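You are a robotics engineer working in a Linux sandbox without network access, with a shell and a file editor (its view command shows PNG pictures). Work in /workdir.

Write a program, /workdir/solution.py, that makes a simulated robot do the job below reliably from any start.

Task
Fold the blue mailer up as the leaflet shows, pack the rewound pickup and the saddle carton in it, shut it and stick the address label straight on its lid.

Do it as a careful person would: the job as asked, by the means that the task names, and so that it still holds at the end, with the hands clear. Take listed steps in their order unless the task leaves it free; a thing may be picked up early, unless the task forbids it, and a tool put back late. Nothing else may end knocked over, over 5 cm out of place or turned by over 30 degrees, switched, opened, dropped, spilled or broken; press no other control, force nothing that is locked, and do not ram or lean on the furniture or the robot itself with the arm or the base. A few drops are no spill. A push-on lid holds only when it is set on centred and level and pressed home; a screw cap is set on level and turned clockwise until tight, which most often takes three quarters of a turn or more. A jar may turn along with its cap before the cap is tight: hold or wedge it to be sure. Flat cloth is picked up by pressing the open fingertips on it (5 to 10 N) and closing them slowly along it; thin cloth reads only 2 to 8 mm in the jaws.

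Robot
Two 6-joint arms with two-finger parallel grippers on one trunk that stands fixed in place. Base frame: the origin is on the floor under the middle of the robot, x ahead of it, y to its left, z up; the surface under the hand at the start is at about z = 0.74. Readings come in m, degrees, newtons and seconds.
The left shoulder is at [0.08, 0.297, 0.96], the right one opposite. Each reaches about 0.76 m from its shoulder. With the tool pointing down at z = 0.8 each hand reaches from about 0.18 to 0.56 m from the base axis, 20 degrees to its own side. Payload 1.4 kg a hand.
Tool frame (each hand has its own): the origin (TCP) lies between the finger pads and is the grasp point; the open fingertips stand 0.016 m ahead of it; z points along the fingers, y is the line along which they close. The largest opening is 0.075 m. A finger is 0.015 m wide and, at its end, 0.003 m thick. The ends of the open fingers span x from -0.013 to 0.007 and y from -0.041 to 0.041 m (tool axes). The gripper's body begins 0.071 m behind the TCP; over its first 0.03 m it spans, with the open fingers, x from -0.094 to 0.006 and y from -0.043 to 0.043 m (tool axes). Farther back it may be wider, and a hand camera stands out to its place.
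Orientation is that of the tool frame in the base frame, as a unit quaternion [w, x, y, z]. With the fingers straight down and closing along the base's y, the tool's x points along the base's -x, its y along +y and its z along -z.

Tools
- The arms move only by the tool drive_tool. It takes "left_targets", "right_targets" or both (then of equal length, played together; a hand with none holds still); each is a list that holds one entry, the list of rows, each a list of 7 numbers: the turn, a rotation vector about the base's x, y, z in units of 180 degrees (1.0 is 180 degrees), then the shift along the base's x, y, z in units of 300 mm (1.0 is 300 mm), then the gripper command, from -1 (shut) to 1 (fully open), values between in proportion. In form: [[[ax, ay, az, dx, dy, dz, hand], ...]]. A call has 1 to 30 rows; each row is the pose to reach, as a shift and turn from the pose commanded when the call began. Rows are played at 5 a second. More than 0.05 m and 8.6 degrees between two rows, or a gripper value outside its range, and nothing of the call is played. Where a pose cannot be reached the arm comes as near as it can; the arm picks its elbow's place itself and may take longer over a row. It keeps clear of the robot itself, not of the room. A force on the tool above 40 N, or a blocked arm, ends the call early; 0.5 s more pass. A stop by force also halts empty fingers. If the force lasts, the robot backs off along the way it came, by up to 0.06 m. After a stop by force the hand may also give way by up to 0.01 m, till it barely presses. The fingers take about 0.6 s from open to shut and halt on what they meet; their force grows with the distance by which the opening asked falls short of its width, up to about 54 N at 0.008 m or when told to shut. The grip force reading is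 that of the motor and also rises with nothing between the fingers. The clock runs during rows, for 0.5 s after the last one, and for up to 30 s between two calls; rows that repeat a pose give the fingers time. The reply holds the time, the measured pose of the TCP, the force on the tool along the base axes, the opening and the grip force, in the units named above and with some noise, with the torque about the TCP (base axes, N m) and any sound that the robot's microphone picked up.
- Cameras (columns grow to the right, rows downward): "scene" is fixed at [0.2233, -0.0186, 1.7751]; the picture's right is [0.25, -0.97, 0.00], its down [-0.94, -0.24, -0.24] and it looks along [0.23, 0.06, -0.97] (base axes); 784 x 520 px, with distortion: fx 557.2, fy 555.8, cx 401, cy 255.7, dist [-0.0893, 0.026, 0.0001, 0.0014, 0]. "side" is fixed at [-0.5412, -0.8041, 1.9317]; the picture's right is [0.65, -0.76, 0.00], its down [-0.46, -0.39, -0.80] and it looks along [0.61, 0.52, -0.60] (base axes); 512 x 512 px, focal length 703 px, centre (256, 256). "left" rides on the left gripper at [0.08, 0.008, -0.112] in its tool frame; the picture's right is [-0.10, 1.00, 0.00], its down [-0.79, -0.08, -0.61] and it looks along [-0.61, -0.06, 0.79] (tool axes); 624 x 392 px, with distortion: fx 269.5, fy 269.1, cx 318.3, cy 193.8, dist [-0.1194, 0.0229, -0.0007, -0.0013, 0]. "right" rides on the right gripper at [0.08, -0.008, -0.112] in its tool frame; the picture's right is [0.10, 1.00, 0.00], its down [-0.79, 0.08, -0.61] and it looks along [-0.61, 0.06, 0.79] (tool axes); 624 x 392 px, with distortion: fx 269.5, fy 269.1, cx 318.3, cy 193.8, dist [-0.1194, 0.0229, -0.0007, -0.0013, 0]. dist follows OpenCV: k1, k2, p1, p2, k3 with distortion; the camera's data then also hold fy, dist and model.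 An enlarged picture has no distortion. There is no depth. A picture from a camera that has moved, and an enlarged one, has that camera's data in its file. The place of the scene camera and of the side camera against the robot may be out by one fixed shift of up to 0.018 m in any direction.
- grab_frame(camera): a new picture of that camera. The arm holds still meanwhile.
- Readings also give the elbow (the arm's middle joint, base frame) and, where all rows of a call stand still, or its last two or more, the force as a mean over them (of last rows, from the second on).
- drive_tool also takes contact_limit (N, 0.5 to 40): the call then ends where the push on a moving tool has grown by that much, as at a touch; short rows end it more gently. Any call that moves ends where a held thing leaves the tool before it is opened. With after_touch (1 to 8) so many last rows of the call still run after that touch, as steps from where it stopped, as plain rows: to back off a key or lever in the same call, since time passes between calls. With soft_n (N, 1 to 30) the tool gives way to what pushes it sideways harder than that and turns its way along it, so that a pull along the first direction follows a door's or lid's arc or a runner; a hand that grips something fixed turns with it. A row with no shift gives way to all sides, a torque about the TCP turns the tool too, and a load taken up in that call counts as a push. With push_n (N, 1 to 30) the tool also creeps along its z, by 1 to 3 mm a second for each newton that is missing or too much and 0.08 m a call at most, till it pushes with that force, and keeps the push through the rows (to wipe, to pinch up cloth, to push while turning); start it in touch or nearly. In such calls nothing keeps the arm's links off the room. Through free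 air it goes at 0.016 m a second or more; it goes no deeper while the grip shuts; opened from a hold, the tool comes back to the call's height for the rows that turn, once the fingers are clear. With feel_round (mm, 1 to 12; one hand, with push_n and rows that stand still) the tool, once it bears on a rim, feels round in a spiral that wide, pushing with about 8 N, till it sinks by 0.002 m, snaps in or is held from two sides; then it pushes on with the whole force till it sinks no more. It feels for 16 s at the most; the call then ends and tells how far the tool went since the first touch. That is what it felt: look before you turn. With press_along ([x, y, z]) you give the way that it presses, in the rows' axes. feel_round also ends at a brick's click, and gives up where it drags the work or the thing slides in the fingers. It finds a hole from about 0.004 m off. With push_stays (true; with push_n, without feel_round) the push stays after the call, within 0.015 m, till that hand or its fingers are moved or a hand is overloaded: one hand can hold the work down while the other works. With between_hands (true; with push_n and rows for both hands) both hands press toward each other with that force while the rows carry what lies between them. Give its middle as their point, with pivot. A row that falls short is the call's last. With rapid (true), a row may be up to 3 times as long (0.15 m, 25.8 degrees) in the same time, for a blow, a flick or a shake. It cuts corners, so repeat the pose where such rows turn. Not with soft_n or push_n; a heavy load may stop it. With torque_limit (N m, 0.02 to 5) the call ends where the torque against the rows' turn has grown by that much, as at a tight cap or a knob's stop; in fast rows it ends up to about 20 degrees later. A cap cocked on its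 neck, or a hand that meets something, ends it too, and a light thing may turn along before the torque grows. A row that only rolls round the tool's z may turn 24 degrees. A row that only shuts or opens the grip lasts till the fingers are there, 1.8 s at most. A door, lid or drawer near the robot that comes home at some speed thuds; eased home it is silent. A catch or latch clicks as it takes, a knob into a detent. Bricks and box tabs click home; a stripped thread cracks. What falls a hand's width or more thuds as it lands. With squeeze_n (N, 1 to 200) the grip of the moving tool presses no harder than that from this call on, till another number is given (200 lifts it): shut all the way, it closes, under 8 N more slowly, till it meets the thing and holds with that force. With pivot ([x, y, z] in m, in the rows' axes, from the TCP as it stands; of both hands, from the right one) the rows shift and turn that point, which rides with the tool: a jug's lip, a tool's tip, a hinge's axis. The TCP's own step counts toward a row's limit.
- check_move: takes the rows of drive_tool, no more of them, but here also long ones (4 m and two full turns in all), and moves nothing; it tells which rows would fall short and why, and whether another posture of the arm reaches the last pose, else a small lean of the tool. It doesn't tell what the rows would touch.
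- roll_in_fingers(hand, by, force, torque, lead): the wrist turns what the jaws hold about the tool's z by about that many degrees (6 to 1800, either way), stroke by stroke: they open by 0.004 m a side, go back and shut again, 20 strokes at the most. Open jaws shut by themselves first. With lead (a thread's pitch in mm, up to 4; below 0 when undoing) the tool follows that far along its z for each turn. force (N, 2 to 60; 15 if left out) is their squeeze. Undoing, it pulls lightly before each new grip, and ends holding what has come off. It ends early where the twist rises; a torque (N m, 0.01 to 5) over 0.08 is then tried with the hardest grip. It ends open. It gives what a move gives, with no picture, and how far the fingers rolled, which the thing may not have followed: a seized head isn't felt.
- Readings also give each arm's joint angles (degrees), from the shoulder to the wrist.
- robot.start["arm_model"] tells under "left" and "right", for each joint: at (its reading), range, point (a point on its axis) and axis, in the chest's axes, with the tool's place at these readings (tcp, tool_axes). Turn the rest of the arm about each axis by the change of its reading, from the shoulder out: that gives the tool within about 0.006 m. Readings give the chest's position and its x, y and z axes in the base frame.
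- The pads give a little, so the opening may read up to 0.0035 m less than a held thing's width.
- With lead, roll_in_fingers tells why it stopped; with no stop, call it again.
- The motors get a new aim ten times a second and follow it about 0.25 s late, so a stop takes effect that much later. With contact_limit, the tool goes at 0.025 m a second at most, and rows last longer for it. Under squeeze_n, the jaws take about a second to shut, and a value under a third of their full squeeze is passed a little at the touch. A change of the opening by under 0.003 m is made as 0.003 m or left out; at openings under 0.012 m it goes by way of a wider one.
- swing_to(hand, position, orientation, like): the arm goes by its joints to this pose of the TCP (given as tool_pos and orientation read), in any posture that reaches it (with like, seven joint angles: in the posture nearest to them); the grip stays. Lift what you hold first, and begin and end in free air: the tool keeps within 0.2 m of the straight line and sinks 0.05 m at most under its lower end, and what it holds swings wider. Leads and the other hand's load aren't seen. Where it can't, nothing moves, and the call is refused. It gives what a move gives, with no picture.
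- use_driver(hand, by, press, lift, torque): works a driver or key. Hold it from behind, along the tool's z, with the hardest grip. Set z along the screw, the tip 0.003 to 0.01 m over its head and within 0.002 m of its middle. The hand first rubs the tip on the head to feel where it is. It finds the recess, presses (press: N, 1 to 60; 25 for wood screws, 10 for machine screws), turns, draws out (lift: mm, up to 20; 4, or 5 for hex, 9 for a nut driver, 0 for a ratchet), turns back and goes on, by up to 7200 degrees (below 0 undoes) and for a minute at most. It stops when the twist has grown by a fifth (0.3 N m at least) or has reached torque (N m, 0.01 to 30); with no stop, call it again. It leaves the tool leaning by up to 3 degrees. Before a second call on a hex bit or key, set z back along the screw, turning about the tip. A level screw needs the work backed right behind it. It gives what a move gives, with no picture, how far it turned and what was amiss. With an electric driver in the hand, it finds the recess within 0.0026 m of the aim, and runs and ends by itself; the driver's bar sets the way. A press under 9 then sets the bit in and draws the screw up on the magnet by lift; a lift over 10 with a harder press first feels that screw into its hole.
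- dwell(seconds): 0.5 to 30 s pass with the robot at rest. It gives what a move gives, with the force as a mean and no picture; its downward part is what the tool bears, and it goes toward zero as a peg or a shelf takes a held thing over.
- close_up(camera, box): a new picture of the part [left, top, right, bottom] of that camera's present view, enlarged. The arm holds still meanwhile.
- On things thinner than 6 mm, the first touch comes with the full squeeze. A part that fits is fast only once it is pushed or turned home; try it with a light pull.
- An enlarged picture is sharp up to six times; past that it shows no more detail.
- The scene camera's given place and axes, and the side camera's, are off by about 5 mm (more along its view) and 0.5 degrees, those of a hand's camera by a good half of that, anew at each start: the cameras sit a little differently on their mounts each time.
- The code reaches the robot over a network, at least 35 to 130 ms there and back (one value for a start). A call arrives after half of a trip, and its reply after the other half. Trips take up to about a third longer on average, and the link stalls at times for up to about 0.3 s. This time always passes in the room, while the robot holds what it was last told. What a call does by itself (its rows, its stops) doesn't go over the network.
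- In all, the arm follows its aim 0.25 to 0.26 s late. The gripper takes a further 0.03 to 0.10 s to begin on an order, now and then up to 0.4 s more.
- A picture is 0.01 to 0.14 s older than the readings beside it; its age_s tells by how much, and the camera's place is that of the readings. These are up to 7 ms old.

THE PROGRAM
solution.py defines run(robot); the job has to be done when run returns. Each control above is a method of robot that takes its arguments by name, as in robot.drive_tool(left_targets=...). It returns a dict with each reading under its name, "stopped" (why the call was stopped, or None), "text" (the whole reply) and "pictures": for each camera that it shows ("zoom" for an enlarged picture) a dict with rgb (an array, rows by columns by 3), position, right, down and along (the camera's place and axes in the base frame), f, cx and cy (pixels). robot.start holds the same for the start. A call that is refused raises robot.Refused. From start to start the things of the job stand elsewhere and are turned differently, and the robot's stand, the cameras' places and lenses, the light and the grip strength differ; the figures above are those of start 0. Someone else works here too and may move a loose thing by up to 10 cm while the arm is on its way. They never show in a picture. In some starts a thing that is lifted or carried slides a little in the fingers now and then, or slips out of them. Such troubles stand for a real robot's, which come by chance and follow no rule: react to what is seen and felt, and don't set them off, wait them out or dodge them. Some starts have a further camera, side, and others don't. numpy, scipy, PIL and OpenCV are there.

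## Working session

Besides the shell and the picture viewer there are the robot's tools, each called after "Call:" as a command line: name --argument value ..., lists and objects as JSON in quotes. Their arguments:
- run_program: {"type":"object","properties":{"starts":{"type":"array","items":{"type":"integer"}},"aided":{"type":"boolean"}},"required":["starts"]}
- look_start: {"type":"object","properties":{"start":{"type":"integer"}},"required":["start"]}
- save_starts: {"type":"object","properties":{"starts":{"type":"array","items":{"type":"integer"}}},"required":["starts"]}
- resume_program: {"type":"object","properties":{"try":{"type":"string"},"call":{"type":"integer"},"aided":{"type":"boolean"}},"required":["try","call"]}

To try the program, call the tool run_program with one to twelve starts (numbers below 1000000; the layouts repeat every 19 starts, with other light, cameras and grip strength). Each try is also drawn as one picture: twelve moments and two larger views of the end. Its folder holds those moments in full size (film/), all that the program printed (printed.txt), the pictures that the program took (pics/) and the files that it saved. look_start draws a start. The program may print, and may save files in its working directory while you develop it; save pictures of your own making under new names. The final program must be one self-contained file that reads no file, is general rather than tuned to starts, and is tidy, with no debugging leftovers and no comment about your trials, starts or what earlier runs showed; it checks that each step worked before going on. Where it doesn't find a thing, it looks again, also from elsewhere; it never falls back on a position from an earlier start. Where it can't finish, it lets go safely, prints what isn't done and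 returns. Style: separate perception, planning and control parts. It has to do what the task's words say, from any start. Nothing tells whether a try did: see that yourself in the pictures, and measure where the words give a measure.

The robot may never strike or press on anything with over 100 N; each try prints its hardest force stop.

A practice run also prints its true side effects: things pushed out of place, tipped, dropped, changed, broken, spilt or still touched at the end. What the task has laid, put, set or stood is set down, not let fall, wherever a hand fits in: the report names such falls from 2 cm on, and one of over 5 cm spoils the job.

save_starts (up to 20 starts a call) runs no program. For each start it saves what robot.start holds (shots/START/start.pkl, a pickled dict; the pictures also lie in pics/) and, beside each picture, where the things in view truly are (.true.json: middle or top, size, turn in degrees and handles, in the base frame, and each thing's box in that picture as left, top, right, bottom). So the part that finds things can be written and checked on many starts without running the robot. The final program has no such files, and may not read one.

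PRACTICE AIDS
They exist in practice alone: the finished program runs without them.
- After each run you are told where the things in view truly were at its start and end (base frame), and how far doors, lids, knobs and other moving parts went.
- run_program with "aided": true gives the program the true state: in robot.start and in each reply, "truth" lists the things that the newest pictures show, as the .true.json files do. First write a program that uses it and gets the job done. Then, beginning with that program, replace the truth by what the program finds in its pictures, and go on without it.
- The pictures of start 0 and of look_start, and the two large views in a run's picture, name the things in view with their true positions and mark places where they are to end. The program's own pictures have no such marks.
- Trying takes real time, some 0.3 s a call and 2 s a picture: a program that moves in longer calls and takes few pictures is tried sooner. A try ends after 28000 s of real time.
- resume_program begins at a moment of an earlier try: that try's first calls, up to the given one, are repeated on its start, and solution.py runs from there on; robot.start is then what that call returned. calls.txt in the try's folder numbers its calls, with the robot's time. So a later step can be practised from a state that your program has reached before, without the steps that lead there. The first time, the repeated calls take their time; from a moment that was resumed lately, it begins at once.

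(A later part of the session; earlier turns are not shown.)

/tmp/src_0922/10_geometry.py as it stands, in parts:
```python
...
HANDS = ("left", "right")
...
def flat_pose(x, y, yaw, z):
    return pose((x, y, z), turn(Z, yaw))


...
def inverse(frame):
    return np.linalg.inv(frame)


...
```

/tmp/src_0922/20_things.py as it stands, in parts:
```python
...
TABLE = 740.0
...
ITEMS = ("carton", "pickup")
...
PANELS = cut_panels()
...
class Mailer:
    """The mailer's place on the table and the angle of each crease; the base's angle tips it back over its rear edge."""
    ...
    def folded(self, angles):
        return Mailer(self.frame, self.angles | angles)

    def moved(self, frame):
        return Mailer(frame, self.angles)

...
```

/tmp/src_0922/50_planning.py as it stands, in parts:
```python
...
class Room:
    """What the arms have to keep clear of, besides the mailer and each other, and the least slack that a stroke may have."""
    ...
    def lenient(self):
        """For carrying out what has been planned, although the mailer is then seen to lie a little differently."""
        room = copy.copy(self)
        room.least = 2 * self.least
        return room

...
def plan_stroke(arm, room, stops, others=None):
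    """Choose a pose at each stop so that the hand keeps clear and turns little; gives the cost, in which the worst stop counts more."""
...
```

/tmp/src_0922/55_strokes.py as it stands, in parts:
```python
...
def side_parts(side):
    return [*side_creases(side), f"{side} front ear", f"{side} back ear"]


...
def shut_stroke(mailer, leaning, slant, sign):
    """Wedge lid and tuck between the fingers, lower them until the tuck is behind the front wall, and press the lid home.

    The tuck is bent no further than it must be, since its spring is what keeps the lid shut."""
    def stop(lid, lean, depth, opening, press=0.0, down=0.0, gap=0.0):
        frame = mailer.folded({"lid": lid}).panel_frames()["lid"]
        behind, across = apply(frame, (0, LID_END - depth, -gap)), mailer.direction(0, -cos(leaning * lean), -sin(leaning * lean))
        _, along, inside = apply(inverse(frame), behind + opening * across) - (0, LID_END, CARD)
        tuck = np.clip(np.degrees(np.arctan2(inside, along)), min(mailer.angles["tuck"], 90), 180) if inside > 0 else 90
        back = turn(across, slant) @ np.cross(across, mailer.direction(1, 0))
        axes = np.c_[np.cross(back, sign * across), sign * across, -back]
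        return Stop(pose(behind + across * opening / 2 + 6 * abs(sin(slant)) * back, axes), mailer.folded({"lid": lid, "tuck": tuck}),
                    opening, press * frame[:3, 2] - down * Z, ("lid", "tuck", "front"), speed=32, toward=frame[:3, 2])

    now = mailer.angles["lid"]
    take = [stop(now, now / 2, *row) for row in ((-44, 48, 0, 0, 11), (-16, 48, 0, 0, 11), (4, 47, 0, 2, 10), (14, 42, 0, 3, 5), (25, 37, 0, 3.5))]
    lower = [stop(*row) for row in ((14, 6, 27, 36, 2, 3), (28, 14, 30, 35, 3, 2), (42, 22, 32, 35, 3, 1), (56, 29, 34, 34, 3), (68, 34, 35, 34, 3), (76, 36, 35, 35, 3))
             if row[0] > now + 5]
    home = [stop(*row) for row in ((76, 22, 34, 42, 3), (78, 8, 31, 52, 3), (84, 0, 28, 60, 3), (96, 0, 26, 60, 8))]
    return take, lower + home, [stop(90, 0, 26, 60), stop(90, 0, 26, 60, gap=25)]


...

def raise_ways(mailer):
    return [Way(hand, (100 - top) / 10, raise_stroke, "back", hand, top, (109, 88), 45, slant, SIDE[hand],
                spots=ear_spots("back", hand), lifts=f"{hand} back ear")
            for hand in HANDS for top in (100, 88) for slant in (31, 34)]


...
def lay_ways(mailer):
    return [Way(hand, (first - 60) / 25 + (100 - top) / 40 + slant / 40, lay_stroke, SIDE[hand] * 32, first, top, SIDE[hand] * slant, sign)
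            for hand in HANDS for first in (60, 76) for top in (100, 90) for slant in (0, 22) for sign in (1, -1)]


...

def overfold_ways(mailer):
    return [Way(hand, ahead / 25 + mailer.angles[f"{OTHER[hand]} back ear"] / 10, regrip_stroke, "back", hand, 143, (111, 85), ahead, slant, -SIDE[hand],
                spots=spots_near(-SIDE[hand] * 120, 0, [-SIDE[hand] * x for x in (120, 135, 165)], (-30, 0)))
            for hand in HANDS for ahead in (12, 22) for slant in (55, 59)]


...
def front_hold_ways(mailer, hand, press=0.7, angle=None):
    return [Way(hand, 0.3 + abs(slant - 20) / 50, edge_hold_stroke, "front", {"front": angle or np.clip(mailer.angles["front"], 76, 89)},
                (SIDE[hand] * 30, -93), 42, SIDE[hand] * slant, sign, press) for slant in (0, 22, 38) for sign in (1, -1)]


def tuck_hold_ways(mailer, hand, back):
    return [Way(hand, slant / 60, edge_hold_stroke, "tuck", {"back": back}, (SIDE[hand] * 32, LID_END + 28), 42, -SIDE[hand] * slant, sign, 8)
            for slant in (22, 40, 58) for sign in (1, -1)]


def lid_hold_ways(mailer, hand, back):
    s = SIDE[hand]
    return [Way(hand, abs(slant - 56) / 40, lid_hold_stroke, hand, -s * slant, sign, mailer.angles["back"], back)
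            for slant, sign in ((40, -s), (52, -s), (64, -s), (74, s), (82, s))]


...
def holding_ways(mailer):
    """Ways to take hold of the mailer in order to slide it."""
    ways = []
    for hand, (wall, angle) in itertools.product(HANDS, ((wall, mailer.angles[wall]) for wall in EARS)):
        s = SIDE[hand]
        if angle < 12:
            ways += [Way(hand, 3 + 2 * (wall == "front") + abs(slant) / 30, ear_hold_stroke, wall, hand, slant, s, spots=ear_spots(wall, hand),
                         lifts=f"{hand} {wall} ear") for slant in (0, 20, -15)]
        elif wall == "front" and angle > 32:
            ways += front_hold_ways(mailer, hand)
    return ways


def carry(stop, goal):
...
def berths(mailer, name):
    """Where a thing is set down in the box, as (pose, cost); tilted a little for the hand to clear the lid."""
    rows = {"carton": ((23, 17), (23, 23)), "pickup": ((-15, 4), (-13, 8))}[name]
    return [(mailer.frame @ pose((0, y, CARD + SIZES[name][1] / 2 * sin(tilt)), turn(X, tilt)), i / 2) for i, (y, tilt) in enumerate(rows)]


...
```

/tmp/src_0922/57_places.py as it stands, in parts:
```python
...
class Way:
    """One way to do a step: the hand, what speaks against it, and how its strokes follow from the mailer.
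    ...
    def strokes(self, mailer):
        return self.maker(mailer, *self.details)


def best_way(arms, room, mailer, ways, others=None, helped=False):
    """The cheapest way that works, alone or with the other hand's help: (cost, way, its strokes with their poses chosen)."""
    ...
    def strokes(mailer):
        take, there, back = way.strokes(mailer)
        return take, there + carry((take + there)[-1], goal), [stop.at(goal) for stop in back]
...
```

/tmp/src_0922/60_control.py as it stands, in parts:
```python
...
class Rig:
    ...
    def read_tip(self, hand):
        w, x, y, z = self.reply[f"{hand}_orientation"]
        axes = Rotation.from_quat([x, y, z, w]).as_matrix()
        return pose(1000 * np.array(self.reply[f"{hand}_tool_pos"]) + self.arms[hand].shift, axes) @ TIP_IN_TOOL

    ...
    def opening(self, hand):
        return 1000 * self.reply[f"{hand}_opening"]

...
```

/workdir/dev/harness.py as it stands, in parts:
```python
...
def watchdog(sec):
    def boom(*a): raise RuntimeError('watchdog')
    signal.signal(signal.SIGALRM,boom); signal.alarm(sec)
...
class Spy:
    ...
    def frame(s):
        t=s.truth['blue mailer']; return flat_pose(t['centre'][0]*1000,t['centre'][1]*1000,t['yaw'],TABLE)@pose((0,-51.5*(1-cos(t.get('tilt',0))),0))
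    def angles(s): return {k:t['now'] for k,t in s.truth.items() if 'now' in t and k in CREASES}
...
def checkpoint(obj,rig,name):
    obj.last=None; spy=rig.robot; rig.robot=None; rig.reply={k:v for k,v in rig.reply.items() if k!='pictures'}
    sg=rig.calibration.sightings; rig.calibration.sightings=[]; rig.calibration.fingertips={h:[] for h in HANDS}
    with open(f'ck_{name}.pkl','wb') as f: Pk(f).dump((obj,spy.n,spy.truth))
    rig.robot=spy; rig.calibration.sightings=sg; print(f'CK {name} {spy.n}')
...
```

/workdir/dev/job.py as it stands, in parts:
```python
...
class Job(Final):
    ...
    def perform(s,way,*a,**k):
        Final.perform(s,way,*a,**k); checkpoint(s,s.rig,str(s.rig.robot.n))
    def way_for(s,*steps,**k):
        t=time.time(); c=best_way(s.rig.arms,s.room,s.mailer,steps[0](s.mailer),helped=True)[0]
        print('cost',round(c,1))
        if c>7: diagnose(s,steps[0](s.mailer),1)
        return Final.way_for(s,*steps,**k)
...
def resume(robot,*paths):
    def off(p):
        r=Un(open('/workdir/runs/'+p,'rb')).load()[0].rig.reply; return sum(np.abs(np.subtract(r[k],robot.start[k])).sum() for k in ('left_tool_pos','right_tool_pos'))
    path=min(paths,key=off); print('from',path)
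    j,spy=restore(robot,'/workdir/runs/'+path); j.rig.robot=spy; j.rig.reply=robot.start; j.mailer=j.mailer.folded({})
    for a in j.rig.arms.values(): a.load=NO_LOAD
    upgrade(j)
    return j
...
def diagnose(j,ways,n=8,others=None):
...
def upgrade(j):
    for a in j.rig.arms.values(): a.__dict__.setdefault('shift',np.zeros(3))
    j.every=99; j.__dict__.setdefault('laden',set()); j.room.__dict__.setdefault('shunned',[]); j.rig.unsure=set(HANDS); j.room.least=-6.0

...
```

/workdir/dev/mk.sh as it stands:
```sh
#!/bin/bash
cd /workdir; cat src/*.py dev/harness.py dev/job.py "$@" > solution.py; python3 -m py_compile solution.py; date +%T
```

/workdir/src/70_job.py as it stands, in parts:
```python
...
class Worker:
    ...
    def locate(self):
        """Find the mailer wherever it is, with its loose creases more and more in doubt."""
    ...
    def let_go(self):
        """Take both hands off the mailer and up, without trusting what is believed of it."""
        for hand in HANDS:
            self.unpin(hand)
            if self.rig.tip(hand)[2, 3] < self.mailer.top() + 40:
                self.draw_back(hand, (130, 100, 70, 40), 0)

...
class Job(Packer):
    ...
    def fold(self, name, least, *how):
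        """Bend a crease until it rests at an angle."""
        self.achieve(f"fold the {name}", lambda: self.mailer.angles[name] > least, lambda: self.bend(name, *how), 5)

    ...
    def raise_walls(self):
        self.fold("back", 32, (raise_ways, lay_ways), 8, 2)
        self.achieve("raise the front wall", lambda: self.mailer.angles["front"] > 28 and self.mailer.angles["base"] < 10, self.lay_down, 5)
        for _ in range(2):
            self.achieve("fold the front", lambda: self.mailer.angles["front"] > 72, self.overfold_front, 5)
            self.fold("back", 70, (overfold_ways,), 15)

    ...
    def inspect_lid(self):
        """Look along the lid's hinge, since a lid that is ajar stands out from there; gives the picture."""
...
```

Call:
run_program --starts '[102,103,109]' --aided true

```text
start 102: the program ran to its end; ended at 71 s after 42 calls; force stops 0; side effects: none; picture: runs/118_start102/film.png
truly, at the start (base frame, m): blue mailer middle [0.234, -0.015, 0.741], turned -70.0 degrees; rewound pickup middle [0.356, 0.325, 0.748], turned 11.0 degrees; blue mailer inside top [0.237, -0.014, 0.743], turned -70.0 degrees; saddle carton middle [0.481, 0.313, 0.748], turned -137.0 degrees; address label middle [0.423, -0.294, 0.815], turned -74.0 degrees; blue mailer right back ear middle [0.343, -0.085, 0.741], turned to 0.0 degrees (shut 90.0, open 0.0); blue mailer right outer wall middle [0.272, -0.121, 0.741], turned to -0.0 degrees (shut 90.0, open 0.0); blue mailer right wall top middle [0.283, -0.152, 0.741], turned to -0.0 degrees (shut 90.0, open 0.0); blue mailer right inner wall middle [0.294, -0.181, 0.741], turned to -0.0 degrees (shut 90.0, open 0.0); blue mailer right lid wing middle [0.416, -0.049,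 0.741], turned to 0.0 degrees (shut 90.0, open 0.0); blue mailer back wall middle [0.31, 0.012, 0.741], turned to -0.0 degrees (shut 90.0, open 0.0); blue mailer right front ear middle [0.194, -0.139, 0.741], turned to -0.0 degrees (shut 90.0, open 0.0); blue mailer lid middle [0.384, 0.039, 0.741], turned to -0.0 degrees (shut 90.0, open 0.0); blue mailer front wall middle [0.158, -0.043, 0.741], turned to 0.0 degrees (shut 90.0, open 0.0); blue mailer tuck flap middle [0.454, 0.064, 0.741], turned to -0.0 degrees (shut 90.0, open 0.0); blue mailer left back ear middle [0.273, 0.108, 0.741], turned to 0.0 degrees (shut 90.0, open 0.0)
truly, at the end (base frame, m): blue mailer middle [0.234, -0.015, 0.741], turned -70.0 degrees; rewound pickup middle [0.356, 0.325, 0.748], turned 11.0 degrees; blue mailer inside top [0.237, -0.014, 0.743], turned -70.0 degrees; saddle carton middle [0.481, 0.313, 0.748], turned -137.0 degrees; address label middle [0.423, -0.294, 0.815], turned -74.0 degrees; machine head middle [0.309, -0.441, 0.763], turned -86.0 degrees; machine head middle [0.309, -0.495, 0.763], turned -96.0 degrees; machine head middle [0.309, -0.545, 0.763], turned -87.0 degrees; machine head middle [0.309, -0.599, 0.763], turned -93.0 degrees; label feeder middle [0.464, -0.282, 0.777], turned -74.0 degrees; ukulele neck middle [0.21, -0.652, 0.767], turned -90.0 degrees; bush washer middle [0.333, -0.675, 0.757], turned -90.0 degrees; bush nut middle [0.295, -0.675, 0.752], turned -90.0 degrees; blue mailer right inner wall middle [0.294, -0.181, 0.741], turned to -0.0 degrees (shut 90.0, open 0.0); neck stand middle [0.21, -0.668, 0.748], turned -90.0 degrees; blue mailer right wall top middle [0.283, -0.152, 0.741], turned to -0.0 degrees (shut 90.0, open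 0.0)
truly, parts that move: blue mailer right back ear turns from 90 (shut) to 0 (open) degrees: 0 at the start, 0 to 0 on the way, 0 at the end; blue mailer right outer wall turns from 90 (shut) to 0 (open) degrees: -0 at the start, -0 to -0 on the way, -0 at the end; blue mailer right wall top turns from 90 (shut) to 0 (open) degrees: -0 at the start, -0 to -0 on the way, -0 at the end; blue mailer right inner wall turns from 90 (shut) to 0 (open) degrees: -0 at the start, -0 to -0 on the way, -0 at the end; blue mailer right lid wing turns from 90 (shut) to 0 (open) degrees: 0 at the start, 0 to 0 on the way, 0 at the end; blue mailer back wall turns from 90 (shut) to 0 (open) degrees: -0 at the start, -0 to -0 on the way, -0 at the end; blue mailer right front ear turns from 90 (shut) to 0 (open) degrees: -0 at the start, -0 to -0 on the way, -0 at the end; blue mailer lid turns from 90 (shut) to 0 (open) degrees: -0 at the start, -0 to -0 on the way, -0 at the end
get_ready:42 OK 41s

start 103: the program ran to its end; ended at 73 s after 42 calls; force stops 0; side effects: none; picture: runs/118_start103/film.png
truly, at the start (base frame, m): blue mailer middle [0.258, -0.055, 0.741], turned -79.0 degrees; rewound pickup middle [0.235, 0.252, 0.748], turned 64.0 degrees; blue mailer inside top [0.262, -0.054, 0.743], turned -79.0 degrees; saddle carton middle [0.401, 0.166, 0.748], turned -123.0 degrees; address label middle [0.43, -0.236, 0.815], turned -83.0 degrees; blue mailer left inner wall middle [0.225, 0.119, 0.741], turned to -0.0 degrees (shut 90.0, open 0.0); blue mailer left back ear middle [0.317, 0.061, 0.741], turned to 0.0 degrees (shut 90.0, open 0.0); blue mailer left wall top middle [0.231, 0.088, 0.741], turned to -0.0 degrees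 (shut 90.0, open 0.0); blue mailer right outer wall middle [0.28, -0.165, 0.741], turned to -0.0 degrees (shut 90.0, open 0.0); blue mailer right wall top middle [0.286, -0.197, 0.741], turned to -0.0 degrees (shut 90.0, open 0.0); blue mailer left outer wall middle [0.237, 0.056, 0.741], turned to -0.0 degrees (shut 90.0, open 0.0); blue mailer right back ear middle [0.355, -0.14, 0.741], turned to 0.0 degrees (shut 90.0, open 0.0); blue mailer right inner wall middle [0.292, -0.228, 0.741], turned to -0.0 degrees (shut 90.0, open 0.0); blue mailer left lid wing middle [0.398, 0.067, 0.741], turned to 0.0 degrees (shut 90.0, open 0.0); blue mailer right front ear middle [0.2, -0.17, 0.741], turned to -0.0 degrees (shut 90.0, open 0.0); blue mailer back wall middle [0.338, -0.039, 0.741], turned to -0.0 degrees (shut 90.0, open 0.0)
truly, at the end (base frame, m): blue mailer middle [0.258, -0.055, 0.741], turned -79.0 degrees; rewound pickup middle [0.235, 0.252, 0.748], turned 64.0 degrees; blue mailer inside top [0.262, -0.054, 0.743], turned -79.0 degrees; saddle carton middle [0.401, 0.166, 0.748], turned -123.0 degrees; address label middle [0.43, -0.236, 0.815], turned -83.0 degrees; machine head middle [0.309, -0.491, 0.763], turned -86.0 degrees; machine head middle [0.309, -0.545, 0.763], turned -96.0 degrees; machine head middle [0.309, -0.595, 0.763], turned -87.0 degrees; machine head middle [0.309, -0.649, 0.763], turned -93.0 degrees; blue mailer right inner wall middle [0.292, -0.228, 0.741], turned to -0.0 degrees (shut 90.0, open 0.0); label feeder middle [0.473, -0.231, 0.777], turned -83.0 degrees; blue mailer right wall top middle [0.286, -0.197, 0.741], turned to -0.0 degrees (shut 90.0, open 0.0); blue mailer right outer wall middle [0.28, -0.165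, 0.741], turned to -0.0 degrees (shut 90.0, open 0.0); ukulele neck middle [0.21, -0.702, 0.767], turned -90.0 degrees; blue mailer right front ear middle [0.2, -0.17, 0.741], turned to -0.0 degrees (shut 90.0, open 0.0); bush washer middle [0.333, -0.725, 0.757], turned -90.0 degrees
truly, parts that move: blue mailer left inner wall turns from 90 (shut) to 0 (open) degrees: -0 at the start, -0 to -0 on the way, -0 at the end; blue mailer left back ear turns from 90 (shut) to 0 (open) degrees: 0 at the start, 0 to 0 on the way, 0 at the end; blue mailer left wall top turns from 90 (shut) to 0 (open) degrees: -0 at the start, -0 to -0 on the way, -0 at the end; blue mailer right outer wall turns from 90 (shut) to 0 (open) degrees: -0 at the start, -0 to -0 on the way, -0 at the end; blue mailer right wall top turns from 90 (shut) to 0 (open) degrees: -0 at the start, -0 to -0 on the way, -0 at the end; blue mailer left outer wall turns from 90 (shut) to 0 (open) degrees: -0 at the start, -0 to -0 on the way, -0 at the end; blue mailer right back ear turns from 90 (shut) to 0 (open) degrees: 0 at the start, 0 to 0 on the way, 0 at the end; blue mailer right inner wall turns from 90 (shut) to 0 (open) degrees: -0 at the start, -0 to -0 on the way, -0 at the end
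get_ready:42 OK 41s

start 109: the program ran to its end; ended at 70 s after 40 calls; force stops 0; side effects: none; picture: runs/118_start109/film.png
truly, at the start (base frame, m): blue mailer middle [0.235, -0.054, 0.741], turned -108.0 degrees; rewound pickup middle [0.215, 0.17, 0.748], turned -7.0 degrees; blue mailer inside top [0.239, -0.055, 0.743], turned -108.0 degrees; saddle carton middle [0.446, 0.203, 0.748], turned 12.0 degrees; address label middle [0.396, -0.363, 0.815], turned -69.0 degrees; blue mailer left inner wall middle [0.29, 0.114, 0.741], turned to -0.0 degrees (shut 90.0, open 0.0); blue mailer left wall top middle [0.28, 0.084, 0.741], turned to -0.0 degrees (shut 90.0, open 0.0); blue mailer left outer wall middle [0.27, 0.053, 0.741], turned to -0.0 degrees (shut 90.0, open 0.0); blue mailer left back ear middle [0.342, 0.019, 0.741], turned to 0.0 degrees (shut 90.0, open 0.0); blue mailer left front ear middle [0.192, 0.068, 0.741], turned to -0.0 degrees (shut 90.0, open 0.0); blue mailer right outer wall middle [0.2, -0.161, 0.741], turned to -0.0 degrees (shut 90.0, open 0.0); blue mailer back wall middle [0.312, -0.079, 0.741], turned to -0.0 degrees (shut 90.0, open 0.0); blue mailer right back ear middle [0.278, -0.176, 0.741], turned to 0.0 degrees (shut 90.0, open 0.0); blue mailer left lid wing middle [0.416, -0.015, 0.741], turned to 0.0 degrees (shut 90.0, open 0.0); blue mailer right wall top middle [0.19, -0.191, 0.741], turned to -0.0 degrees (shut 90.0, open 0.0); blue mailer front wall middle [0.159, -0.029, 0.741], turned to 0.0 degrees (shut 90.0, open 0.0)
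truly, at the end (base frame, m): blue mailer middle [0.235, -0.054, 0.741], turned -108.0 degrees; rewound pickup middle [0.215, 0.17, 0.748], turned -7.0 degrees; blue mailer inside top [0.239, -0.055, 0.743], turned -108.0 degrees; saddle carton middle [0.446, 0.203, 0.748], turned 12.0 degrees; address label middle [0.396, -0.363, 0.815], turned -69.0 degrees; machine head middle [0.309, -0.541, 0.763], turned -86.0 degrees; label feeder middle [0.436, -0.348, 0.777], turned -69.0 degrees; machine head middle [0.309, -0.595, 0.763], turned -96.0 degrees; machine head middle [0.309, -0.645, 0.763], turned -87.0 degrees; blue mailer right inner wall middle [0.18, -0.221, 0.741], turned to -0.0 degrees (shut 90.0, open 0.0); blue mailer right lid wing middle [0.358, -0.192, 0.741], turned to 0.0 degrees (shut 90.0, open 0.0); machine head middle [0.309, -0.699, 0.763], turned -93.0 degrees; blue mailer right back ear middle [0.278, -0.176, 0.741], turned to 0.0 degrees (shut 90.0, open 0.0); blue mailer right wall top middle [0.19, -0.191, 0.741], turned to -0.0 degrees (shut 90.0, open 0.0); blue mailer right outer wall middle [0.2, -0.161, 0.741], turned to -0.0 degrees (shut 90.0, open 0.0); blue mailer left inner wall middle [0.29, 0.114, 0.741], turned to -0.0 degrees (shut 90.0, open 0.0)
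truly, parts that move: blue mailer left inner wall turns from 90 (shut) to 0 (open) degrees: -0 at the start, -0 to -0 on the way, -0 at the end; blue mailer left wall top turns from 90 (shut) to 0 (open) degrees: -0 at the start, -0 to -0 on the way, -0 at the end; blue mailer left outer wall turns from 90 (shut) to 0 (open) degrees: -0 at the start, -0 to -0 on the way, -0 at the end; blue mailer left back ear turns from 90 (shut) to 0 (open) degrees: 0 at the start, 0 to 0 on the way, 0 at the end; blue mailer left front ear turns from 90 (shut) to 0 (open) degrees: -0 at the start, -0 to -0 on the way, -0 at the end; blue mailer right outer wall turns from 90 (shut) to 0 (open) degrees: -0 at the start, -0 to -0 on the way, -0 at the end; blue mailer back wall turns from 90 (shut) to 0 (open) degrees: -0 at the start, -0 to -0 on the way, -0 at the end; blue mailer right back ear turns from 90 (shut) to 0 (open) degrees: 0 at the start, 0 to 0 on the way, 0 at the end
get_ready:40 OK 40s
```

```bash
cd /workdir; cat >> dev/job.py <<'E'
def rebuild(robot,path,x,y,yaw,angles,fast,packed=False):
    j=resume(robot,path); rig=j.rig; rig.command={h:rig.read_tip(h) for h in HANDS}; rig.grip={h:(0 if rig.opening(h)<3 else rig.opening(h)) for h in HANDS}
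    j.mailer=Mailer(flat_pose(x,y,yaw,TABLE)).folded(angles|fast); j.fast=dict(fast); j.doubts=dict.fromkeys(PANELS,5.0)
    for n in ITEMS:
        if packed: j.packed[n]=inverse(j.mailer.frame)@berths(j.mailer,n)[0][0]; j.room.blocks.pop(n,0)
    return j
E
cat > dev/r.py <<'E'
def run(robot):
    watchdog(200)
    fast={n:90 for s in HANDS for n in side_parts(s)}|{'front':89.5,'back':91,'left wing':86,'right wing':88,'tuck':57}
    j=rebuild(robot,'118_start109/ck_get_ready.pkl',440,90,-70,{},fast,True)
    try: j.mailer=j.mailer.moved(j.fix@j.rig.robot.frame())
    except Exception as e: print(e)
    print(j.rig.robot.angles())
    j.let_go(); j.locate(); checkpoint(j,j.rig,'a'); j.every=1
    try:
        way=j.way_for(shut_ways); j.perform(way,3)
    except Trouble as e: print(e)
E
dev/mk.sh dev/r.py
cat > /tmp/a.py <<'E'
import sys; sys.path.insert(0,'/workdir/dev'); from off import *
j=job('115_start83/ck_104.pkl'); upgrade(j); j.room.least=Room().least
A,R=j.rig.arms,j.room
for back in (34,42,50):
  for xy in ((264,8,-89),(250,-20,-80)):
    m=Mailer(flat_pose(*xy,TABLE)).folded({'back':back,'left back ear':6}); j.mailer=m; print('=== back',back,xy)
    sets={'tuck':[w for h in HANDS for w in tuck_hold_ways(m,h,back+15)],'lid':[w for h in HANDS for w in lid_hold_ways(m,h,back+15)],
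     'ear':[Way(h,0,regrip_stroke,'back',h,100,(111,85),ah,sl,sg) for h in HANDS for ah in (12,22,32) for sl in (31,45,55,59) for sg in (1,-1)]}
    for k,ws in sets.items():
        t=time.time(); c=[(round(plan_stroke(A[w.hand],R,sum(w.strokes(m),[])),1),w.hand[0],[d for d in w.details if isinstance(d,(int,float))]) for w in ws]
        print(k,sorted([x for x in c if np.isfinite(x[0])])[:6],round(time.time()-t,1),flush=True)
    print('lay',best_way(A,R,m,lay_ways(m))[0],best_way(A,R.lenient(),m,lay_ways(m))[0]); diagnose(j,lay_ways(m),2)
E
(python3 /tmp/a.py > /tmp/a.txt 2>&1 &)
```

```text
10:04:10
```

Call:
resume_program --try "117_start109" --call 577 --aided true

```text
start 109: the program ran to its end; ended at 1307 s after 20 calls; force stops 0; side effects: none; picture: runs/119_start109/film.png
truly, at the start (base frame, m): blue mailer middle [0.235, -0.054, 0.741], turned -108.0 degrees; rewound pickup middle [0.215, 0.17, 0.748], turned -7.0 degrees; blue mailer inside top [0.239, -0.055, 0.743], turned -108.0 degrees; saddle carton middle [0.446, 0.203, 0.748], turned 12.0 degrees; address label middle [0.396, -0.363, 0.815], turned -69.0 degrees; blue mailer left inner wall middle [0.29, 0.114, 0.741], turned to -0.0 degrees (shut 90.0, open 0.0); blue mailer left wall top middle [0.28, 0.084, 0.741], turned to -0.0 degrees (shut 90.0, open 0.0); blue mailer left outer wall middle [0.27, 0.053, 0.741], turned to -0.0 degrees (shut 90.0, open 0.0); blue mailer left back ear middle [0.342, 0.019, 0.741], turned to 0.0 degrees (shut 90.0, open 0.0); blue mailer left front ear middle [0.192, 0.068, 0.741], turned to -0.0 degrees (shut 90.0, open 0.0); blue mailer right outer wall middle [0.2, -0.161, 0.741], turned to -0.0 degrees (shut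 90.0, open 0.0); blue mailer back wall middle [0.312, -0.079, 0.741], turned to -0.0 degrees (shut 90.0, open 0.0); blue mailer right back ear middle [0.278, -0.176, 0.741], turned to 0.0 degrees (shut 90.0, open 0.0); blue mailer left lid wing middle [0.416, -0.015, 0.741], turned to 0.0 degrees (shut 90.0, open 0.0); blue mailer right wall top middle [0.19, -0.191, 0.741], turned to -0.0 degrees (shut 90.0, open 0.0); blue mailer front wall middle [0.159, -0.029, 0.741], turned to 0.0 degrees (shut 90.0, open 0.0)
truly, at the end (base frame, m): blue mailer middle [0.402, 0.052, 0.741], turned -69.0 degrees; rewound pickup middle [0.386, 0.041, 0.751], turned 115.0 degrees; blue mailer inside top [0.406, 0.053, 0.743], turned -69.0 degrees; saddle carton middle [0.422, 0.054, 0.751], turned -69.0 degrees; address label middle [0.396, -0.363, 0.815], turned -69.0 degrees; blue mailer tuck flap middle [0.442, 0.067, 0.912], turned to 63.4 degrees (shut 90.0, open 0.0); blue mailer lid middle [0.456, 0.072, 0.849], turned to -6.9 degrees (shut 90.0, open 0.0); blue mailer left lid wing middle [0.41, 0.134, 0.852], turned to 84.8 degrees (shut 90.0, open 0.0); blue mailer right lid wing middle [0.462, -0.003, 0.852], turned to 86.9 degrees (shut 90.0, open 0.0); blue mailer left wall top middle [0.374, 0.127, 0.8], turned to 78.5 degrees (shut 90.0, open 0.0); blue mailer right wall top middle [0.43, -0.023, 0.8], turned to 81.2 degrees (shut 90.0, open 0.0); blue mailer back wall middle [0.45, 0.07, 0.771], turned to 89.8 degrees (shut 90.0, open 0.0); blue mailer left inner wall middle [0.375, 0.123, 0.773], turned to 100.6 degrees (shut 90.0, open 0.0); blue mailer left back ear middle [0.401, 0.137, 0.769], turned to 89.5 degrees (shut 90.0, open 0.0); blue mailer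 left outer wall middle [0.372, 0.13, 0.771], turned to 89.6 degrees (shut 90.0, open 0.0); blue mailer right inner wall middle [0.429, -0.02, 0.772], turned to 98.0 degrees (shut 90.0, open 0.0)
truly, parts that move: blue mailer left inner wall turns from 90 (shut) to 0 (open) degrees: -0 at the start, -0 to 110.4 on the way, 100.6 at the end; blue mailer left wall top turns from 90 (shut) to 0 (open) degrees: -0 at the start, -0 to 80.2 on the way, 78.5 at the end; blue mailer left outer wall turns from 90 (shut) to 0 (open) degrees: -0 at the start, -0 to 90.5 on the way, 89.6 at the end; blue mailer left back ear turns from 90 (shut) to 0 (open) degrees: 0 at the start, -4.8 to 150.6 on the way, 89.5 at the end; blue mailer left front ear turns from 90 (shut) to 0 (open) degrees: -0 at the start, -13.8 to 156.6 on the way, 89.5 at the end; blue mailer right outer wall turns from 90 (shut) to 0 (open) degrees: -0 at the start, -0.1 to 90.4 on the way, 89.6 at the end; blue mailer back wall turns from 90 (shut) to 0 (open) degrees: -0 at the start, -0 to 98.2 on the way, 89.8 at the end; blue mailer right back ear turns from 90 (shut) to 0 (open) degrees: 0 at the start, -2.8 to 143.5 on the way, 89.4 at the end
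from 118_start109/ck_get_ready.pkl
{'left inner': 100.5, 'left top': 78.6, 'left outer': 89.6, 'left back ear': 0.0, 'left front ear': 89.5, 'right outer': 89.6, 'back': -0.0, 'right back ear': 89.4, 'left wing': 0.0, 'right top': 81.1, 'front': 89.2, 'right front ear': 89.4, 'right inner': 98.1, 'right wing': 87.1, 'lid': -0.0, 'tuck': -0.0}
[48] seen s d[-33,-8,1]y-1 
CK a 48
cost 1.7
WAY left shut_stroke[1,15,-1] (399,53,-70) 15@-180c180 26@-126c174 39@-115c171 15@-180c180
[50] seen l d[-4,8,0]y-0 OFF[3,-8]y0 lid=0!-7
[51] 1/5 l[0,37,205] e[0,0,1] F[-2,-2,-1] o47.7 M[3,-8]y0t0 lid=-7/0
[52] 2/5 l[0,37,177] e[0,0,0] F[2,1,1] o47.7 M[3,-8]y0t0 lid=-7/0
[53] 3/5 l[-2,35,157] e[-1,-1,0] F[2,1,2] o47.7 M[3,-8]y0t0 lid=-8/0
[54] 4/5 l[-1,39,155] e[0,4,9] F[2,1,6] o41.9 M[3,-8]y0t0 lid=-9/0
[55] 5/5 l[0,50,152] e[1,18,16] F[1,1,9] o35.7 M[4,-8]y1t0 lid=-15/0
[56] 1/5 l[0,50,152] e[1,18,16] F[1,2,10] o35.7 M[4,-8]y1t0 lid=-15/0
[57] 2/5 l[0,43,151] e[1,9,5] F[-1,0,4] o40.7 M[4,-8]y1t0 lid=-11/0
[58] 3/5 l[-4,36,149] e[-3,-1,-8] F[-2,-3,-1] o46.8 M[4,-8]y1t0 lid=-7/0
[59] 4/5 l[-1,38,174] e[-1,1,-3] F[2,2,0] o46.8 M[4,-8]y1t0 lid=-7/0
[60] 5/5 l[-2,37,202] e[-1,1,-3] F[-1,-1,-1] o46.8 M[4,-8]y1t0 lid=-7/0
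the fingers missed the card
```

```bash
cat /tmp/a.txt; cd /workdir; sed -n '/^class Mailer/,/^def /p' src/20_things.py; sed -n '/^class Room/,/^def rate/p' src/50_planning.py
```

```text
=== back 34 (264, 8, -89)
tuck [] 0.0
lid [] 0.1
ear [(0.6, 'l', [100, 32, 55, 1]), (0.7, 'l', [100, 22, 55, 1]), (0.7, 'l', [100, 32, 59, 1]), (0.8, 'l', [100, 22, 59, 1]), (0.9, 'l', [100, 12, 59, 1]), (1.4, 'l', [100, 12, 55, 1])] 1.8
lay inf inf
l [-32, 76, 100, 0, 1] 11 0=platform:-15b2 1=platform:-18b27 2=platform:-23b47 8=platform:-9b104 9=platform:-45b74 10=platform:-37b47
r [32, 76, 100, 0, -1] 11 0=platform:-15b6 1=platform:-18b27 2=platform:-23b47 8=platform:-9b104 9=platform:-45b74 10=platform:-37b47
=== back 34 (250, -20, -80)
tuck [(0.5, 'l', [42, 58, -1, 8])] 0.0
lid [] 0.1
ear [(8.7, 'l', [100, 12, 55, -1]), (8.9, 'l', [100, 32, 55, -1]), (13.0, 'l', [100, 32, 59, -1]), (13.3, 'l', [100, 12, 59, -1])] 1.7
lay inf inf
r [32, 60, 100, 0, -1] 11 0=platform:-30b2 1=platform:-33b19 2=platform:-40b36 3=platform:-24b47 8=platform:-28b74 9=platform:-57b60 10=platform:-45b36
r [32, 60, 100, 22, -1] 11 0=j2:-0 1=j2:-1 2=j2:-2 3=j2:-2 8=platform:-17b60 9=j2:1 10=j2:1
=== back 42 (264, 8, -89)
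tuck [(1.7, 'r', [42, -58, 1, 8]), (2.1, 'l', [42, 58, 1, 8])] 0.0
lid [(2.7, 'l', [52, 1, 42, 57]), (3.1, 'l', [40, 1, 42, 57]), (3.3, 'l', [64, 1, 42, 57]), (4.0, 'r', [-40, -1, 42, 57])] 0.1
ear [(0.3, 'l', [100, 32, 55, 1]), (0.5, 'l', [100, 12, 55, 1]), (0.5, 'l', [100, 22, 55, 1]), (0.6, 'l', [100, 32, 59, 1]), (0.7, 'l', [100, 12, 59, 1]), (0.7, 'l', [100, 22, 59, 1])] 1.9
lay inf inf
l [-32, 76, 100, 0, 1] 11 2=platform:-10b36 8=platform:-9b104 9=platform:-45b74 10=platform:-37b47
r [32, 76, 100, 0, -1] 11 2=platform:-10b36 8=platform:-9b104 9=platform:-45b74 10=platform:-37b47
=== back 42 (250, -20, -80)
tuck [(0.0, 'l', [42, 58, -1, 8])] 0.0
lid [] 0.1
ear [(8.6, 'l', [100, 12, 55, -1]), (8.9, 'l', [100, 32, 55, -1]), (13.0, 'l', [100, 12, 59, -1]), (13.0, 'l', [100, 32, 59, -1])] 1.6
lay inf inf
l [-32, 76, 100, 0, 1] 11 1=platform:-19b6 2=platform:-21b27 8=platform:-24b74 9=platform:-57b60 10=platform:-45b36
r [32, 76, 100, 0, -1] 11 1=platform:-11b12 2=platform:-15b27 8=platform:-28b74 9=platform:-57b60 10=platform:-45b36
=== back 50 (264, 8, -89)
tuck [(0.0, 'r', [42, -58, 1, 8]), (0.1, 'l', [42, 58, -1, 8]), (2.2, 'l', [42, 40, 1, 8])] 0.0
lid [(2.9, 'l', [52, 1, 50, 65]), (3.0, 'l', [40, 1, 50, 65]), (3.6, 'l', [64, 1, 50, 65]), (4.7, 'r', [-40, -1, 50, 65]), (5.2, 'r', [-52, -1, 50, 65])] 0.1
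ear [(0.3, 'l', [100, 22, 55, 1]), (0.3, 'l', [100, 32, 55, 1]), (0.4, 'l', [100, 12, 55, 1]), (0.6, 'l', [100, 32, 59, 1]), (0.7, 'l', [100, 12, 59, 1]), (0.7, 'l', [100, 22, 59, 1])] 1.5
lay inf inf
l [-32, 60, 100, 0, 1] 11 8=platform:-9b104 9=platform:-45b74 10=platform:-37b47
r [32, 60, 100, 0, -1] 11 8=platform:-9b104 9=platform:-45b74 10=platform:-37b47
=== back 50 (250, -20, -80)
tuck [(0.0, 'l', [42, 40, -1, 8]), (0.0, 'l', [42, 58, -1, 8]), (0.5, 'r', [42, -58, -1, 8])] 0.0
lid [(2.4, 'r', [-40, -1, 50, 65]), (5.0, 'r', [-52, -1, 50, 65])] 0.1
ear [(8.6, 'l', [100, 12, 55, -1]), (8.9, 'l', [100, 32, 55, -1]), (12.7, 'l', [100, 32, 59, -1]), (12.8, 'l', [100, 12, 59, -1])] 1.3
lay inf inf
l [-32, 76, 100, 0, 1] 11 8=platform:-24b74 9=platform:-57b60 10=platform:-45b36
r [32, 76, 100, 0, -1] 11 8=platform:-28b74 9=platform:-57b60 10=platform:-45b36
class Mailer:
    """The mailer's place on the table and the angle of each crease; the base's angle tips it back over its rear edge."""

    def __init__(self, frame, angles=None):
        self.frame = frame
        self.angles = dict.fromkeys(PANELS, 0.0) | (angles or {})
        self.frames = None

    def folded(self, angles):
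        return Mailer(self.frame, self.angles | angles)

    def moved(self, frame):
        return Mailer(frame, self.angles)

    def panel_frames(self):
        """For each panel, the pose that takes its points from the flat blank to the room."""
        if self.frames is None:
            self.frames = {}
            for name, panel in PANELS.items():
                axes = turn(panel.axis, self.angles[name])
                self.frames[name] = self.frames.get(panel.parent, self.frame) @ pose(panel.hinge - axes @ panel.hinge, axes)
        return self.frames

    def point(self, x, y, z=0.0):
        return apply(self.frame, (x, y, z))

    def top(self):
        frames = self.panel_frames()
        return max((panel.outline @ frames[name][2, :2]).max() + frames[name][2, 3] for name, panel in PANELS.items()) + CARD

    def rise(self, name):
        """How high above the table the underside of a panel's free edge is."""
        panel = PANELS[name]
        edge = panel.outline[np.argmax(panel.outline @ panel.outward[:2])]
        return apply(self.panel_frames()[name], (*edge, 0))[2] - self.frame[2, 3]

    def direction(self, x, y, z=0.0):
        return self.frame[:3, :3] @ (x, y, z)

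    def torque(self, name, angle):
        """What it takes, in N mm, to bend a crease from where it rests to this angle."""
        return PANELS[name].stiffness * np.clip(angle - self.angles[name] + 3, 0, angle / 2 + 6)

    def sprung_back(self, angles, held=False):
        """The mailer after creases were bent to these angles and let go: they keep about half."""
        share = 0.58 if held else 0.52
        return self.folded({name: max(self.angles[name], share * angle - 3) for name, angle in angles.items()})

    def distances(self, points, names=PANELS, within=np.inf):
        """How far each point is from the nearest of these panels; exact up to the given distance."""
        frames = self.panel_frames()
        nearest = np.full(len(points), np.inf, points.dtype)
        for name in names:
            panel, frame = PANELS[name], frames[name].astype(points.dtype)
            above = np.abs(points @ frame[:3, 2] - frame[:3, 3] @ frame[:3, 2] - CARD / 2) - CARD / 2
            near = np.flatnonzero(above < within)
            flat = frame[:3, :2].T @ (points[near] - frame[:3, 3]).T
            beside = (panel.normals.astype(points.dtype) @ flat - panel.limits.astype(points.dtype)[:, None]).max(0)
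            nearest[near] = np.minimum(nearest[near], np.hypot(np.maximum(beside, 0), np.maximum(above[near], 0)))
        return nearest


class Block:
    """A box-shaped thing or obstacle; the frame's origin is its middle."""

    def __init__(self, frame, size):
        self.frame, self.size = frame, np.array(size, float)
        self.top = frame[2, 3] + np.abs(frame[2, :3]) @ self.size / 2

    def distances(self, points):
        frame = self.frame.astype(points.dtype)
        beyond = np.abs(frame[:3, :3].T @ (points - frame[:3, 3]).T) - self.size.astype(points.dtype)[:, None] / 2
        return np.sqrt((np.maximum(beyond, 0) ** 2).sum(0)) + np.minimum(beyond.max(0), 0)


def obstacle(name, frame):
class Room:
    """What the arms have to keep clear of, besides the mailer and each other, and the least slack that a stroke may have."""

    def __init__(self, blocks=(), near_edge=0.0, left_edge=np.inf):
        self.blocks, self.near_edge, self.left_edge, self.least = dict(blocks), near_edge, left_edge, -6.0
        self.shunned = []

    def dislike(self, places):
        """What speaks against some places for the mailer: how often the present step has failed near them."""
        return sum(3 * (apartness(places, frame) < 45) for frame in self.shunned)

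    def lenient(self):
        """For carrying out what has been planned, although the mailer is then seen to lie a little differently."""
        room = copy.copy(self)
        room.least = 2 * self.least
        return room

    def slack(self, balls, mailer, touch=(), ignore=(), others=None):
        """For each posture, how much more room its spheres have than they need (AMPLE at most)."""
        points = balls.reshape(-1, 3)
        radii, clear, in_touch = (np.tile(a, len(balls)) for a in (BALL_RADII, CLEAR, CLEAR_IN_TOUCH))
        lowest = points[:, 2] - radii - clear
        slack = np.minimum(points[:, 2] - radii - mailer.frame[2, 3] - (in_touch if "table" in touch else clear), AMPLE)

        def limit(top, distances, needed):
            low = np.flatnonzero(lowest < top + AMPLE)
            slack[low] = np.minimum(slack[low], distances(points[low], radii[low]) - radii[low] - needed[low])

        limit(PLATFORM.top, lambda at, _: PLATFORM.distances(at), np.maximum(clear, CLEAR_OF_ROBOT))
        for name, block in self.blocks.items():
            if name not in ignore:
                limit(block.top, lambda at, _: block.distances(at), in_touch if name in touch else clear)
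        for touched, needed in ((True, in_touch), (False, clear)):
            names = [name for name in PANELS if (name in touch) == touched and name not in ignore]
            limit(mailer.top(), lambda at, r: mailer.distances(at, names, r + AMPLE + 11), needed)
        slack = slack.reshape(len(balls), -1).min(1)
        if others is not None:
            free = np.flatnonzero(slack > self.least)
            slack[free] = np.minimum(slack[free], gaps(balls[free], others) - CLEAR_OF_ROBOT)
        return slack


def gaps(balls, others):
    """The least distance between each posture's spheres and those of the other arm's postures."""
    coarse = (BALL_BACK > 30) | (np.arange(len(BALL_BACK)) % 6 == 0)
    mine, radii = balls[:, coarse] - others[0, 0], BALL_RADII[coarse]
    least = np.full(len(balls), np.inf)
    for other in others[:, coarse] - others[0, 0]:
        low, high = (other - radii[:, None]).min(0), (other + radii[:, None]).max(0)
        near = (np.maximum(low - mine, mine - high).max(-1) < radii + CLEAR_OF_ROBOT + AMPLE)
        points = mine[near]
        squares = (points ** 2).sum(1) + (other ** 2).sum(1)[:, None] - 2 * other @ points.T
        distances = np.full(near.shape, np.inf, np.float32)
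        distances[near] = (np.sqrt(np.maximum(squares, 0)) - radii[:, None]).min(0, initial=np.inf)
        least = np.minimum(least, (distances - radii).min(1))
    return least


def rate(arm, room, stop, chosen, others):
```

```bash
cd /workdir; cp -r src /tmp/src_1015; grep -n 'clip\|LIMIT\|maximum' src/45_tracking.py | cut -c1-190; grep -c dwell runs/117_start103/calls.txt; awk '$4=="dwell"{printf "%s:%.0f ", $1, $2-p} {p=$2}' runs/117_start103/calls.txt; echo; for d in runs/115_start*/ ; do echo $d $(sed -n '/===== raise_walls/,/===== fold_ears/p' $d/log.txt | grep -A5 'front_stroke' | grep -E '^\[[0-9]+\] [0-9]/[0-9] .*' | grep -E '[4-9]/[4-9] ' | grep -o 'e\[[^ ]*\] \|front=[^ ]*' | tr '\n' ' ') '|' $(sed -n '/===== fold_ears/,/roll_stroke/p' $d/log.txt | grep seen | grep -o 'front=[^ ]*' | sed 's/front=//' | tr '\n' ' '); done; head -3 runs/116_start78/printed.txt; tail -1 runs/116_start78/calls.txt; ls runs/115_start78/ck_*
```

```text
60:                self.stark[:, None], np.clip((inside - outside) / 0.4 - 0.15, 0, 1.5) * (outside < 0.25),
61:                np.clip(step / 0.25 - 0.2, 0, 0.6) * (outside > 0.12))) ** 2
132:        angles = {name: np.clip(angle, 0, MOST_AT_REST[name]) for name, angle in self.mailer.angles.items()}
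9
105:8 131:26 143:26 161:16 192:5 220:5 257:4 286:5 303:4 
runs/115_start76/ e[2,-8,1] front=138/147 e[1,-1,-2] front=83/79 | 85 84 84 84 84 82 84 84 83 83 83 82 84 84 91 92 84 84 86
runs/115_start77/ e[0,-8,3] front=138/147 e[-1,0,-2] front=83/79 | 84 84 84 83 83 82 83 82 82 84 85 82 82 83 81 79 84 91 90 84 84 84 83 83
runs/115_start78/ e[2,-7,3] front=137/147 e[2,0,-3] front=82/79 | 83 83 83 83 83 85 83 83 83 83 82 83 82 81 83 91 92 84 84 82
runs/115_start79/ e[-2,-6,1] front=140/147 e[-1,1,-1] front=84/79 | 85 84 83 84 82 83 84 83 83 85 83 82 83 84 92 92 85 84 86
runs/115_start83/ e[-2,-6,3] front=138/147 e[1,1,0] front=83/79 | 87!83 85 84 84 82 84 85 84 82 82 82 82 82 82 85 92 92 84 83 85
runs/115_start85/ e[4,-9,1] front=139/147 e[-1,1,-1] front=84/79 | 86 85 84 84 83 83 84 84 83 82 82 80 84 92 90 85 84 85
runs/115_start86/ e[5,-8,0] front=140/147 e[-1,-1,1] front=84/79 | 85 85 84 85 85 83 83 84 83 83 83 82 83 83 83 91 92 85 84 86
runs/115_start88/ e[-1,-7,2] front=140/147 e[-1,1,-1] front=84/79 | 85 89!83 89!83 89!83 83 83 84 83 82 81 83 82 83 82 82 82 85 91 90 86 85 86
runs/115_start89/ e[2,-5,2] front=138/147 e[-1,1,-1] front=83/79 | 84 82 82 83 83 83 83 83 83 82 83 83 83 83 83 91 90 84 84 85
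runs/115_start90/ e[2,-6,1] front=140/147 e[2,1,-2] front=84/79 | 86 86 84 84 84 82 84 85 84 84 83 82 82 84 92 92 86 85 87
from 115_start78/ck_330.pkl
cost 1.1
WAY right edge_hold_stroke['front',(30,-93),42,38,-1,5] (408,138,-111) 38@-1c1
353 801.4 s grab_frame
runs/115_start78/ck_102.pkl
runs/115_start78/ck_110.pkl
runs/115_start78/ck_117.pkl
runs/115_start78/ck_127.pkl
runs/115_start78/ck_139.pkl
runs/115_start78/ck_172.pkl
runs/115_start78/ck_200.pkl
runs/115_start78/ck_234.pkl
runs/115_start78/ck_263.pkl
runs/115_start78/ck_271.pkl
runs/115_start78/ck_285.pkl
runs/115_start78/ck_293.pkl
runs/115_start78/ck_330.pkl
runs/115_start78/ck_366.pkl
runs/115_start78/ck_376.pkl
runs/115_start78/ck_410.pkl
runs/115_start78/ck_418.pkl
runs/115_start78/ck_454.pkl
runs/115_start78/ck_48.pkl
runs/115_start78/ck_65.pkl
runs/115_start78/ck_76.pkl
runs/115_start78/ck_89.pkl
runs/115_start78/ck_clear_table.pkl
runs/115_start78/ck_fail.pkl
runs/115_start78/ck_fold_ears.pkl
runs/115_start78/ck_get_ready.pkl
runs/115_start78/ck_raise_walls.pkl
```

```bash
cd /workdir; python3 - <<'E'
import sys; sys.path.insert(0,'dev'); from ed import *
S,J='src/55_strokes.py','src/70_job.py'
sub(S,'((-44, 48, 0, 0, 11), (-16, 48, 0, 0, 11), (4, 47, 0, 2, 10), (14, 42, 0, 3, 5), (25, 37, 0, 3.5))]',
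 '((-44, 58, 0, 0, 20), (-16, 58, 0, 0, 20), (4, 57, 0, 2, 19), (14, 53, 0, 3, 16),\n                                                  (17, 42, 0, 3, 5), (25, 37, 0, 3.5))]')
sub(S,'''def raise_ways(mailer):
''','''def raise_ways(mailer):
    if mailer.angles["back"] > 25:
        return overfold_ways(mailer, 105)
''')
sub(S,'def overfold_ways(mailer):','def overfold_ways(mailer, top=143):')
sub(S,'"back", hand, 143, (111, 85)','"back", hand, top, (111, 85)')
sub(S,'''        elif wall == "front" and angle > 32:
            ways += front_hold_ways(mailer, hand)
''','''        elif wall == "front" and angle > 32:
            ways += front_hold_ways(mailer, hand)
        elif wall == "back" and 25 < angle and mailer.angles["front"] < 32:
            ways += [Way(hand, 2, regrip_stroke, wall, hand, angle + 16, (111, 85), 14, slant, -s) for slant in (55, 59)]
''')
sub(J,'self.fold("back", 32,','self.fold("back", 38,')
E
cat > dev/r.py <<'E'
def run(robot):
    watchdog(200)
    fast={n:90 for s in HANDS for n in side_parts(s)}|{'front':89.5,'back':91,'left wing':86,'right wing':88,'tuck':57}
    j=rebuild(robot,'118_start109/ck_get_ready.pkl',440,90,-70,{},fast,True)
    try: j.mailer=j.mailer.moved(j.fix@j.rig.robot.frame())
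    except Exception as e: print(e)
    j.let_go(); j.locate(); j.every=1
    try:
        way=j.way_for(shut_ways); j.perform(way,15, lambda *_: j.fast.update(tuck=90)); j.inspect_lid()
    except Trouble as e: print(e)
E
dev/mk.sh dev/r.py
```

```text
10:16:32
```

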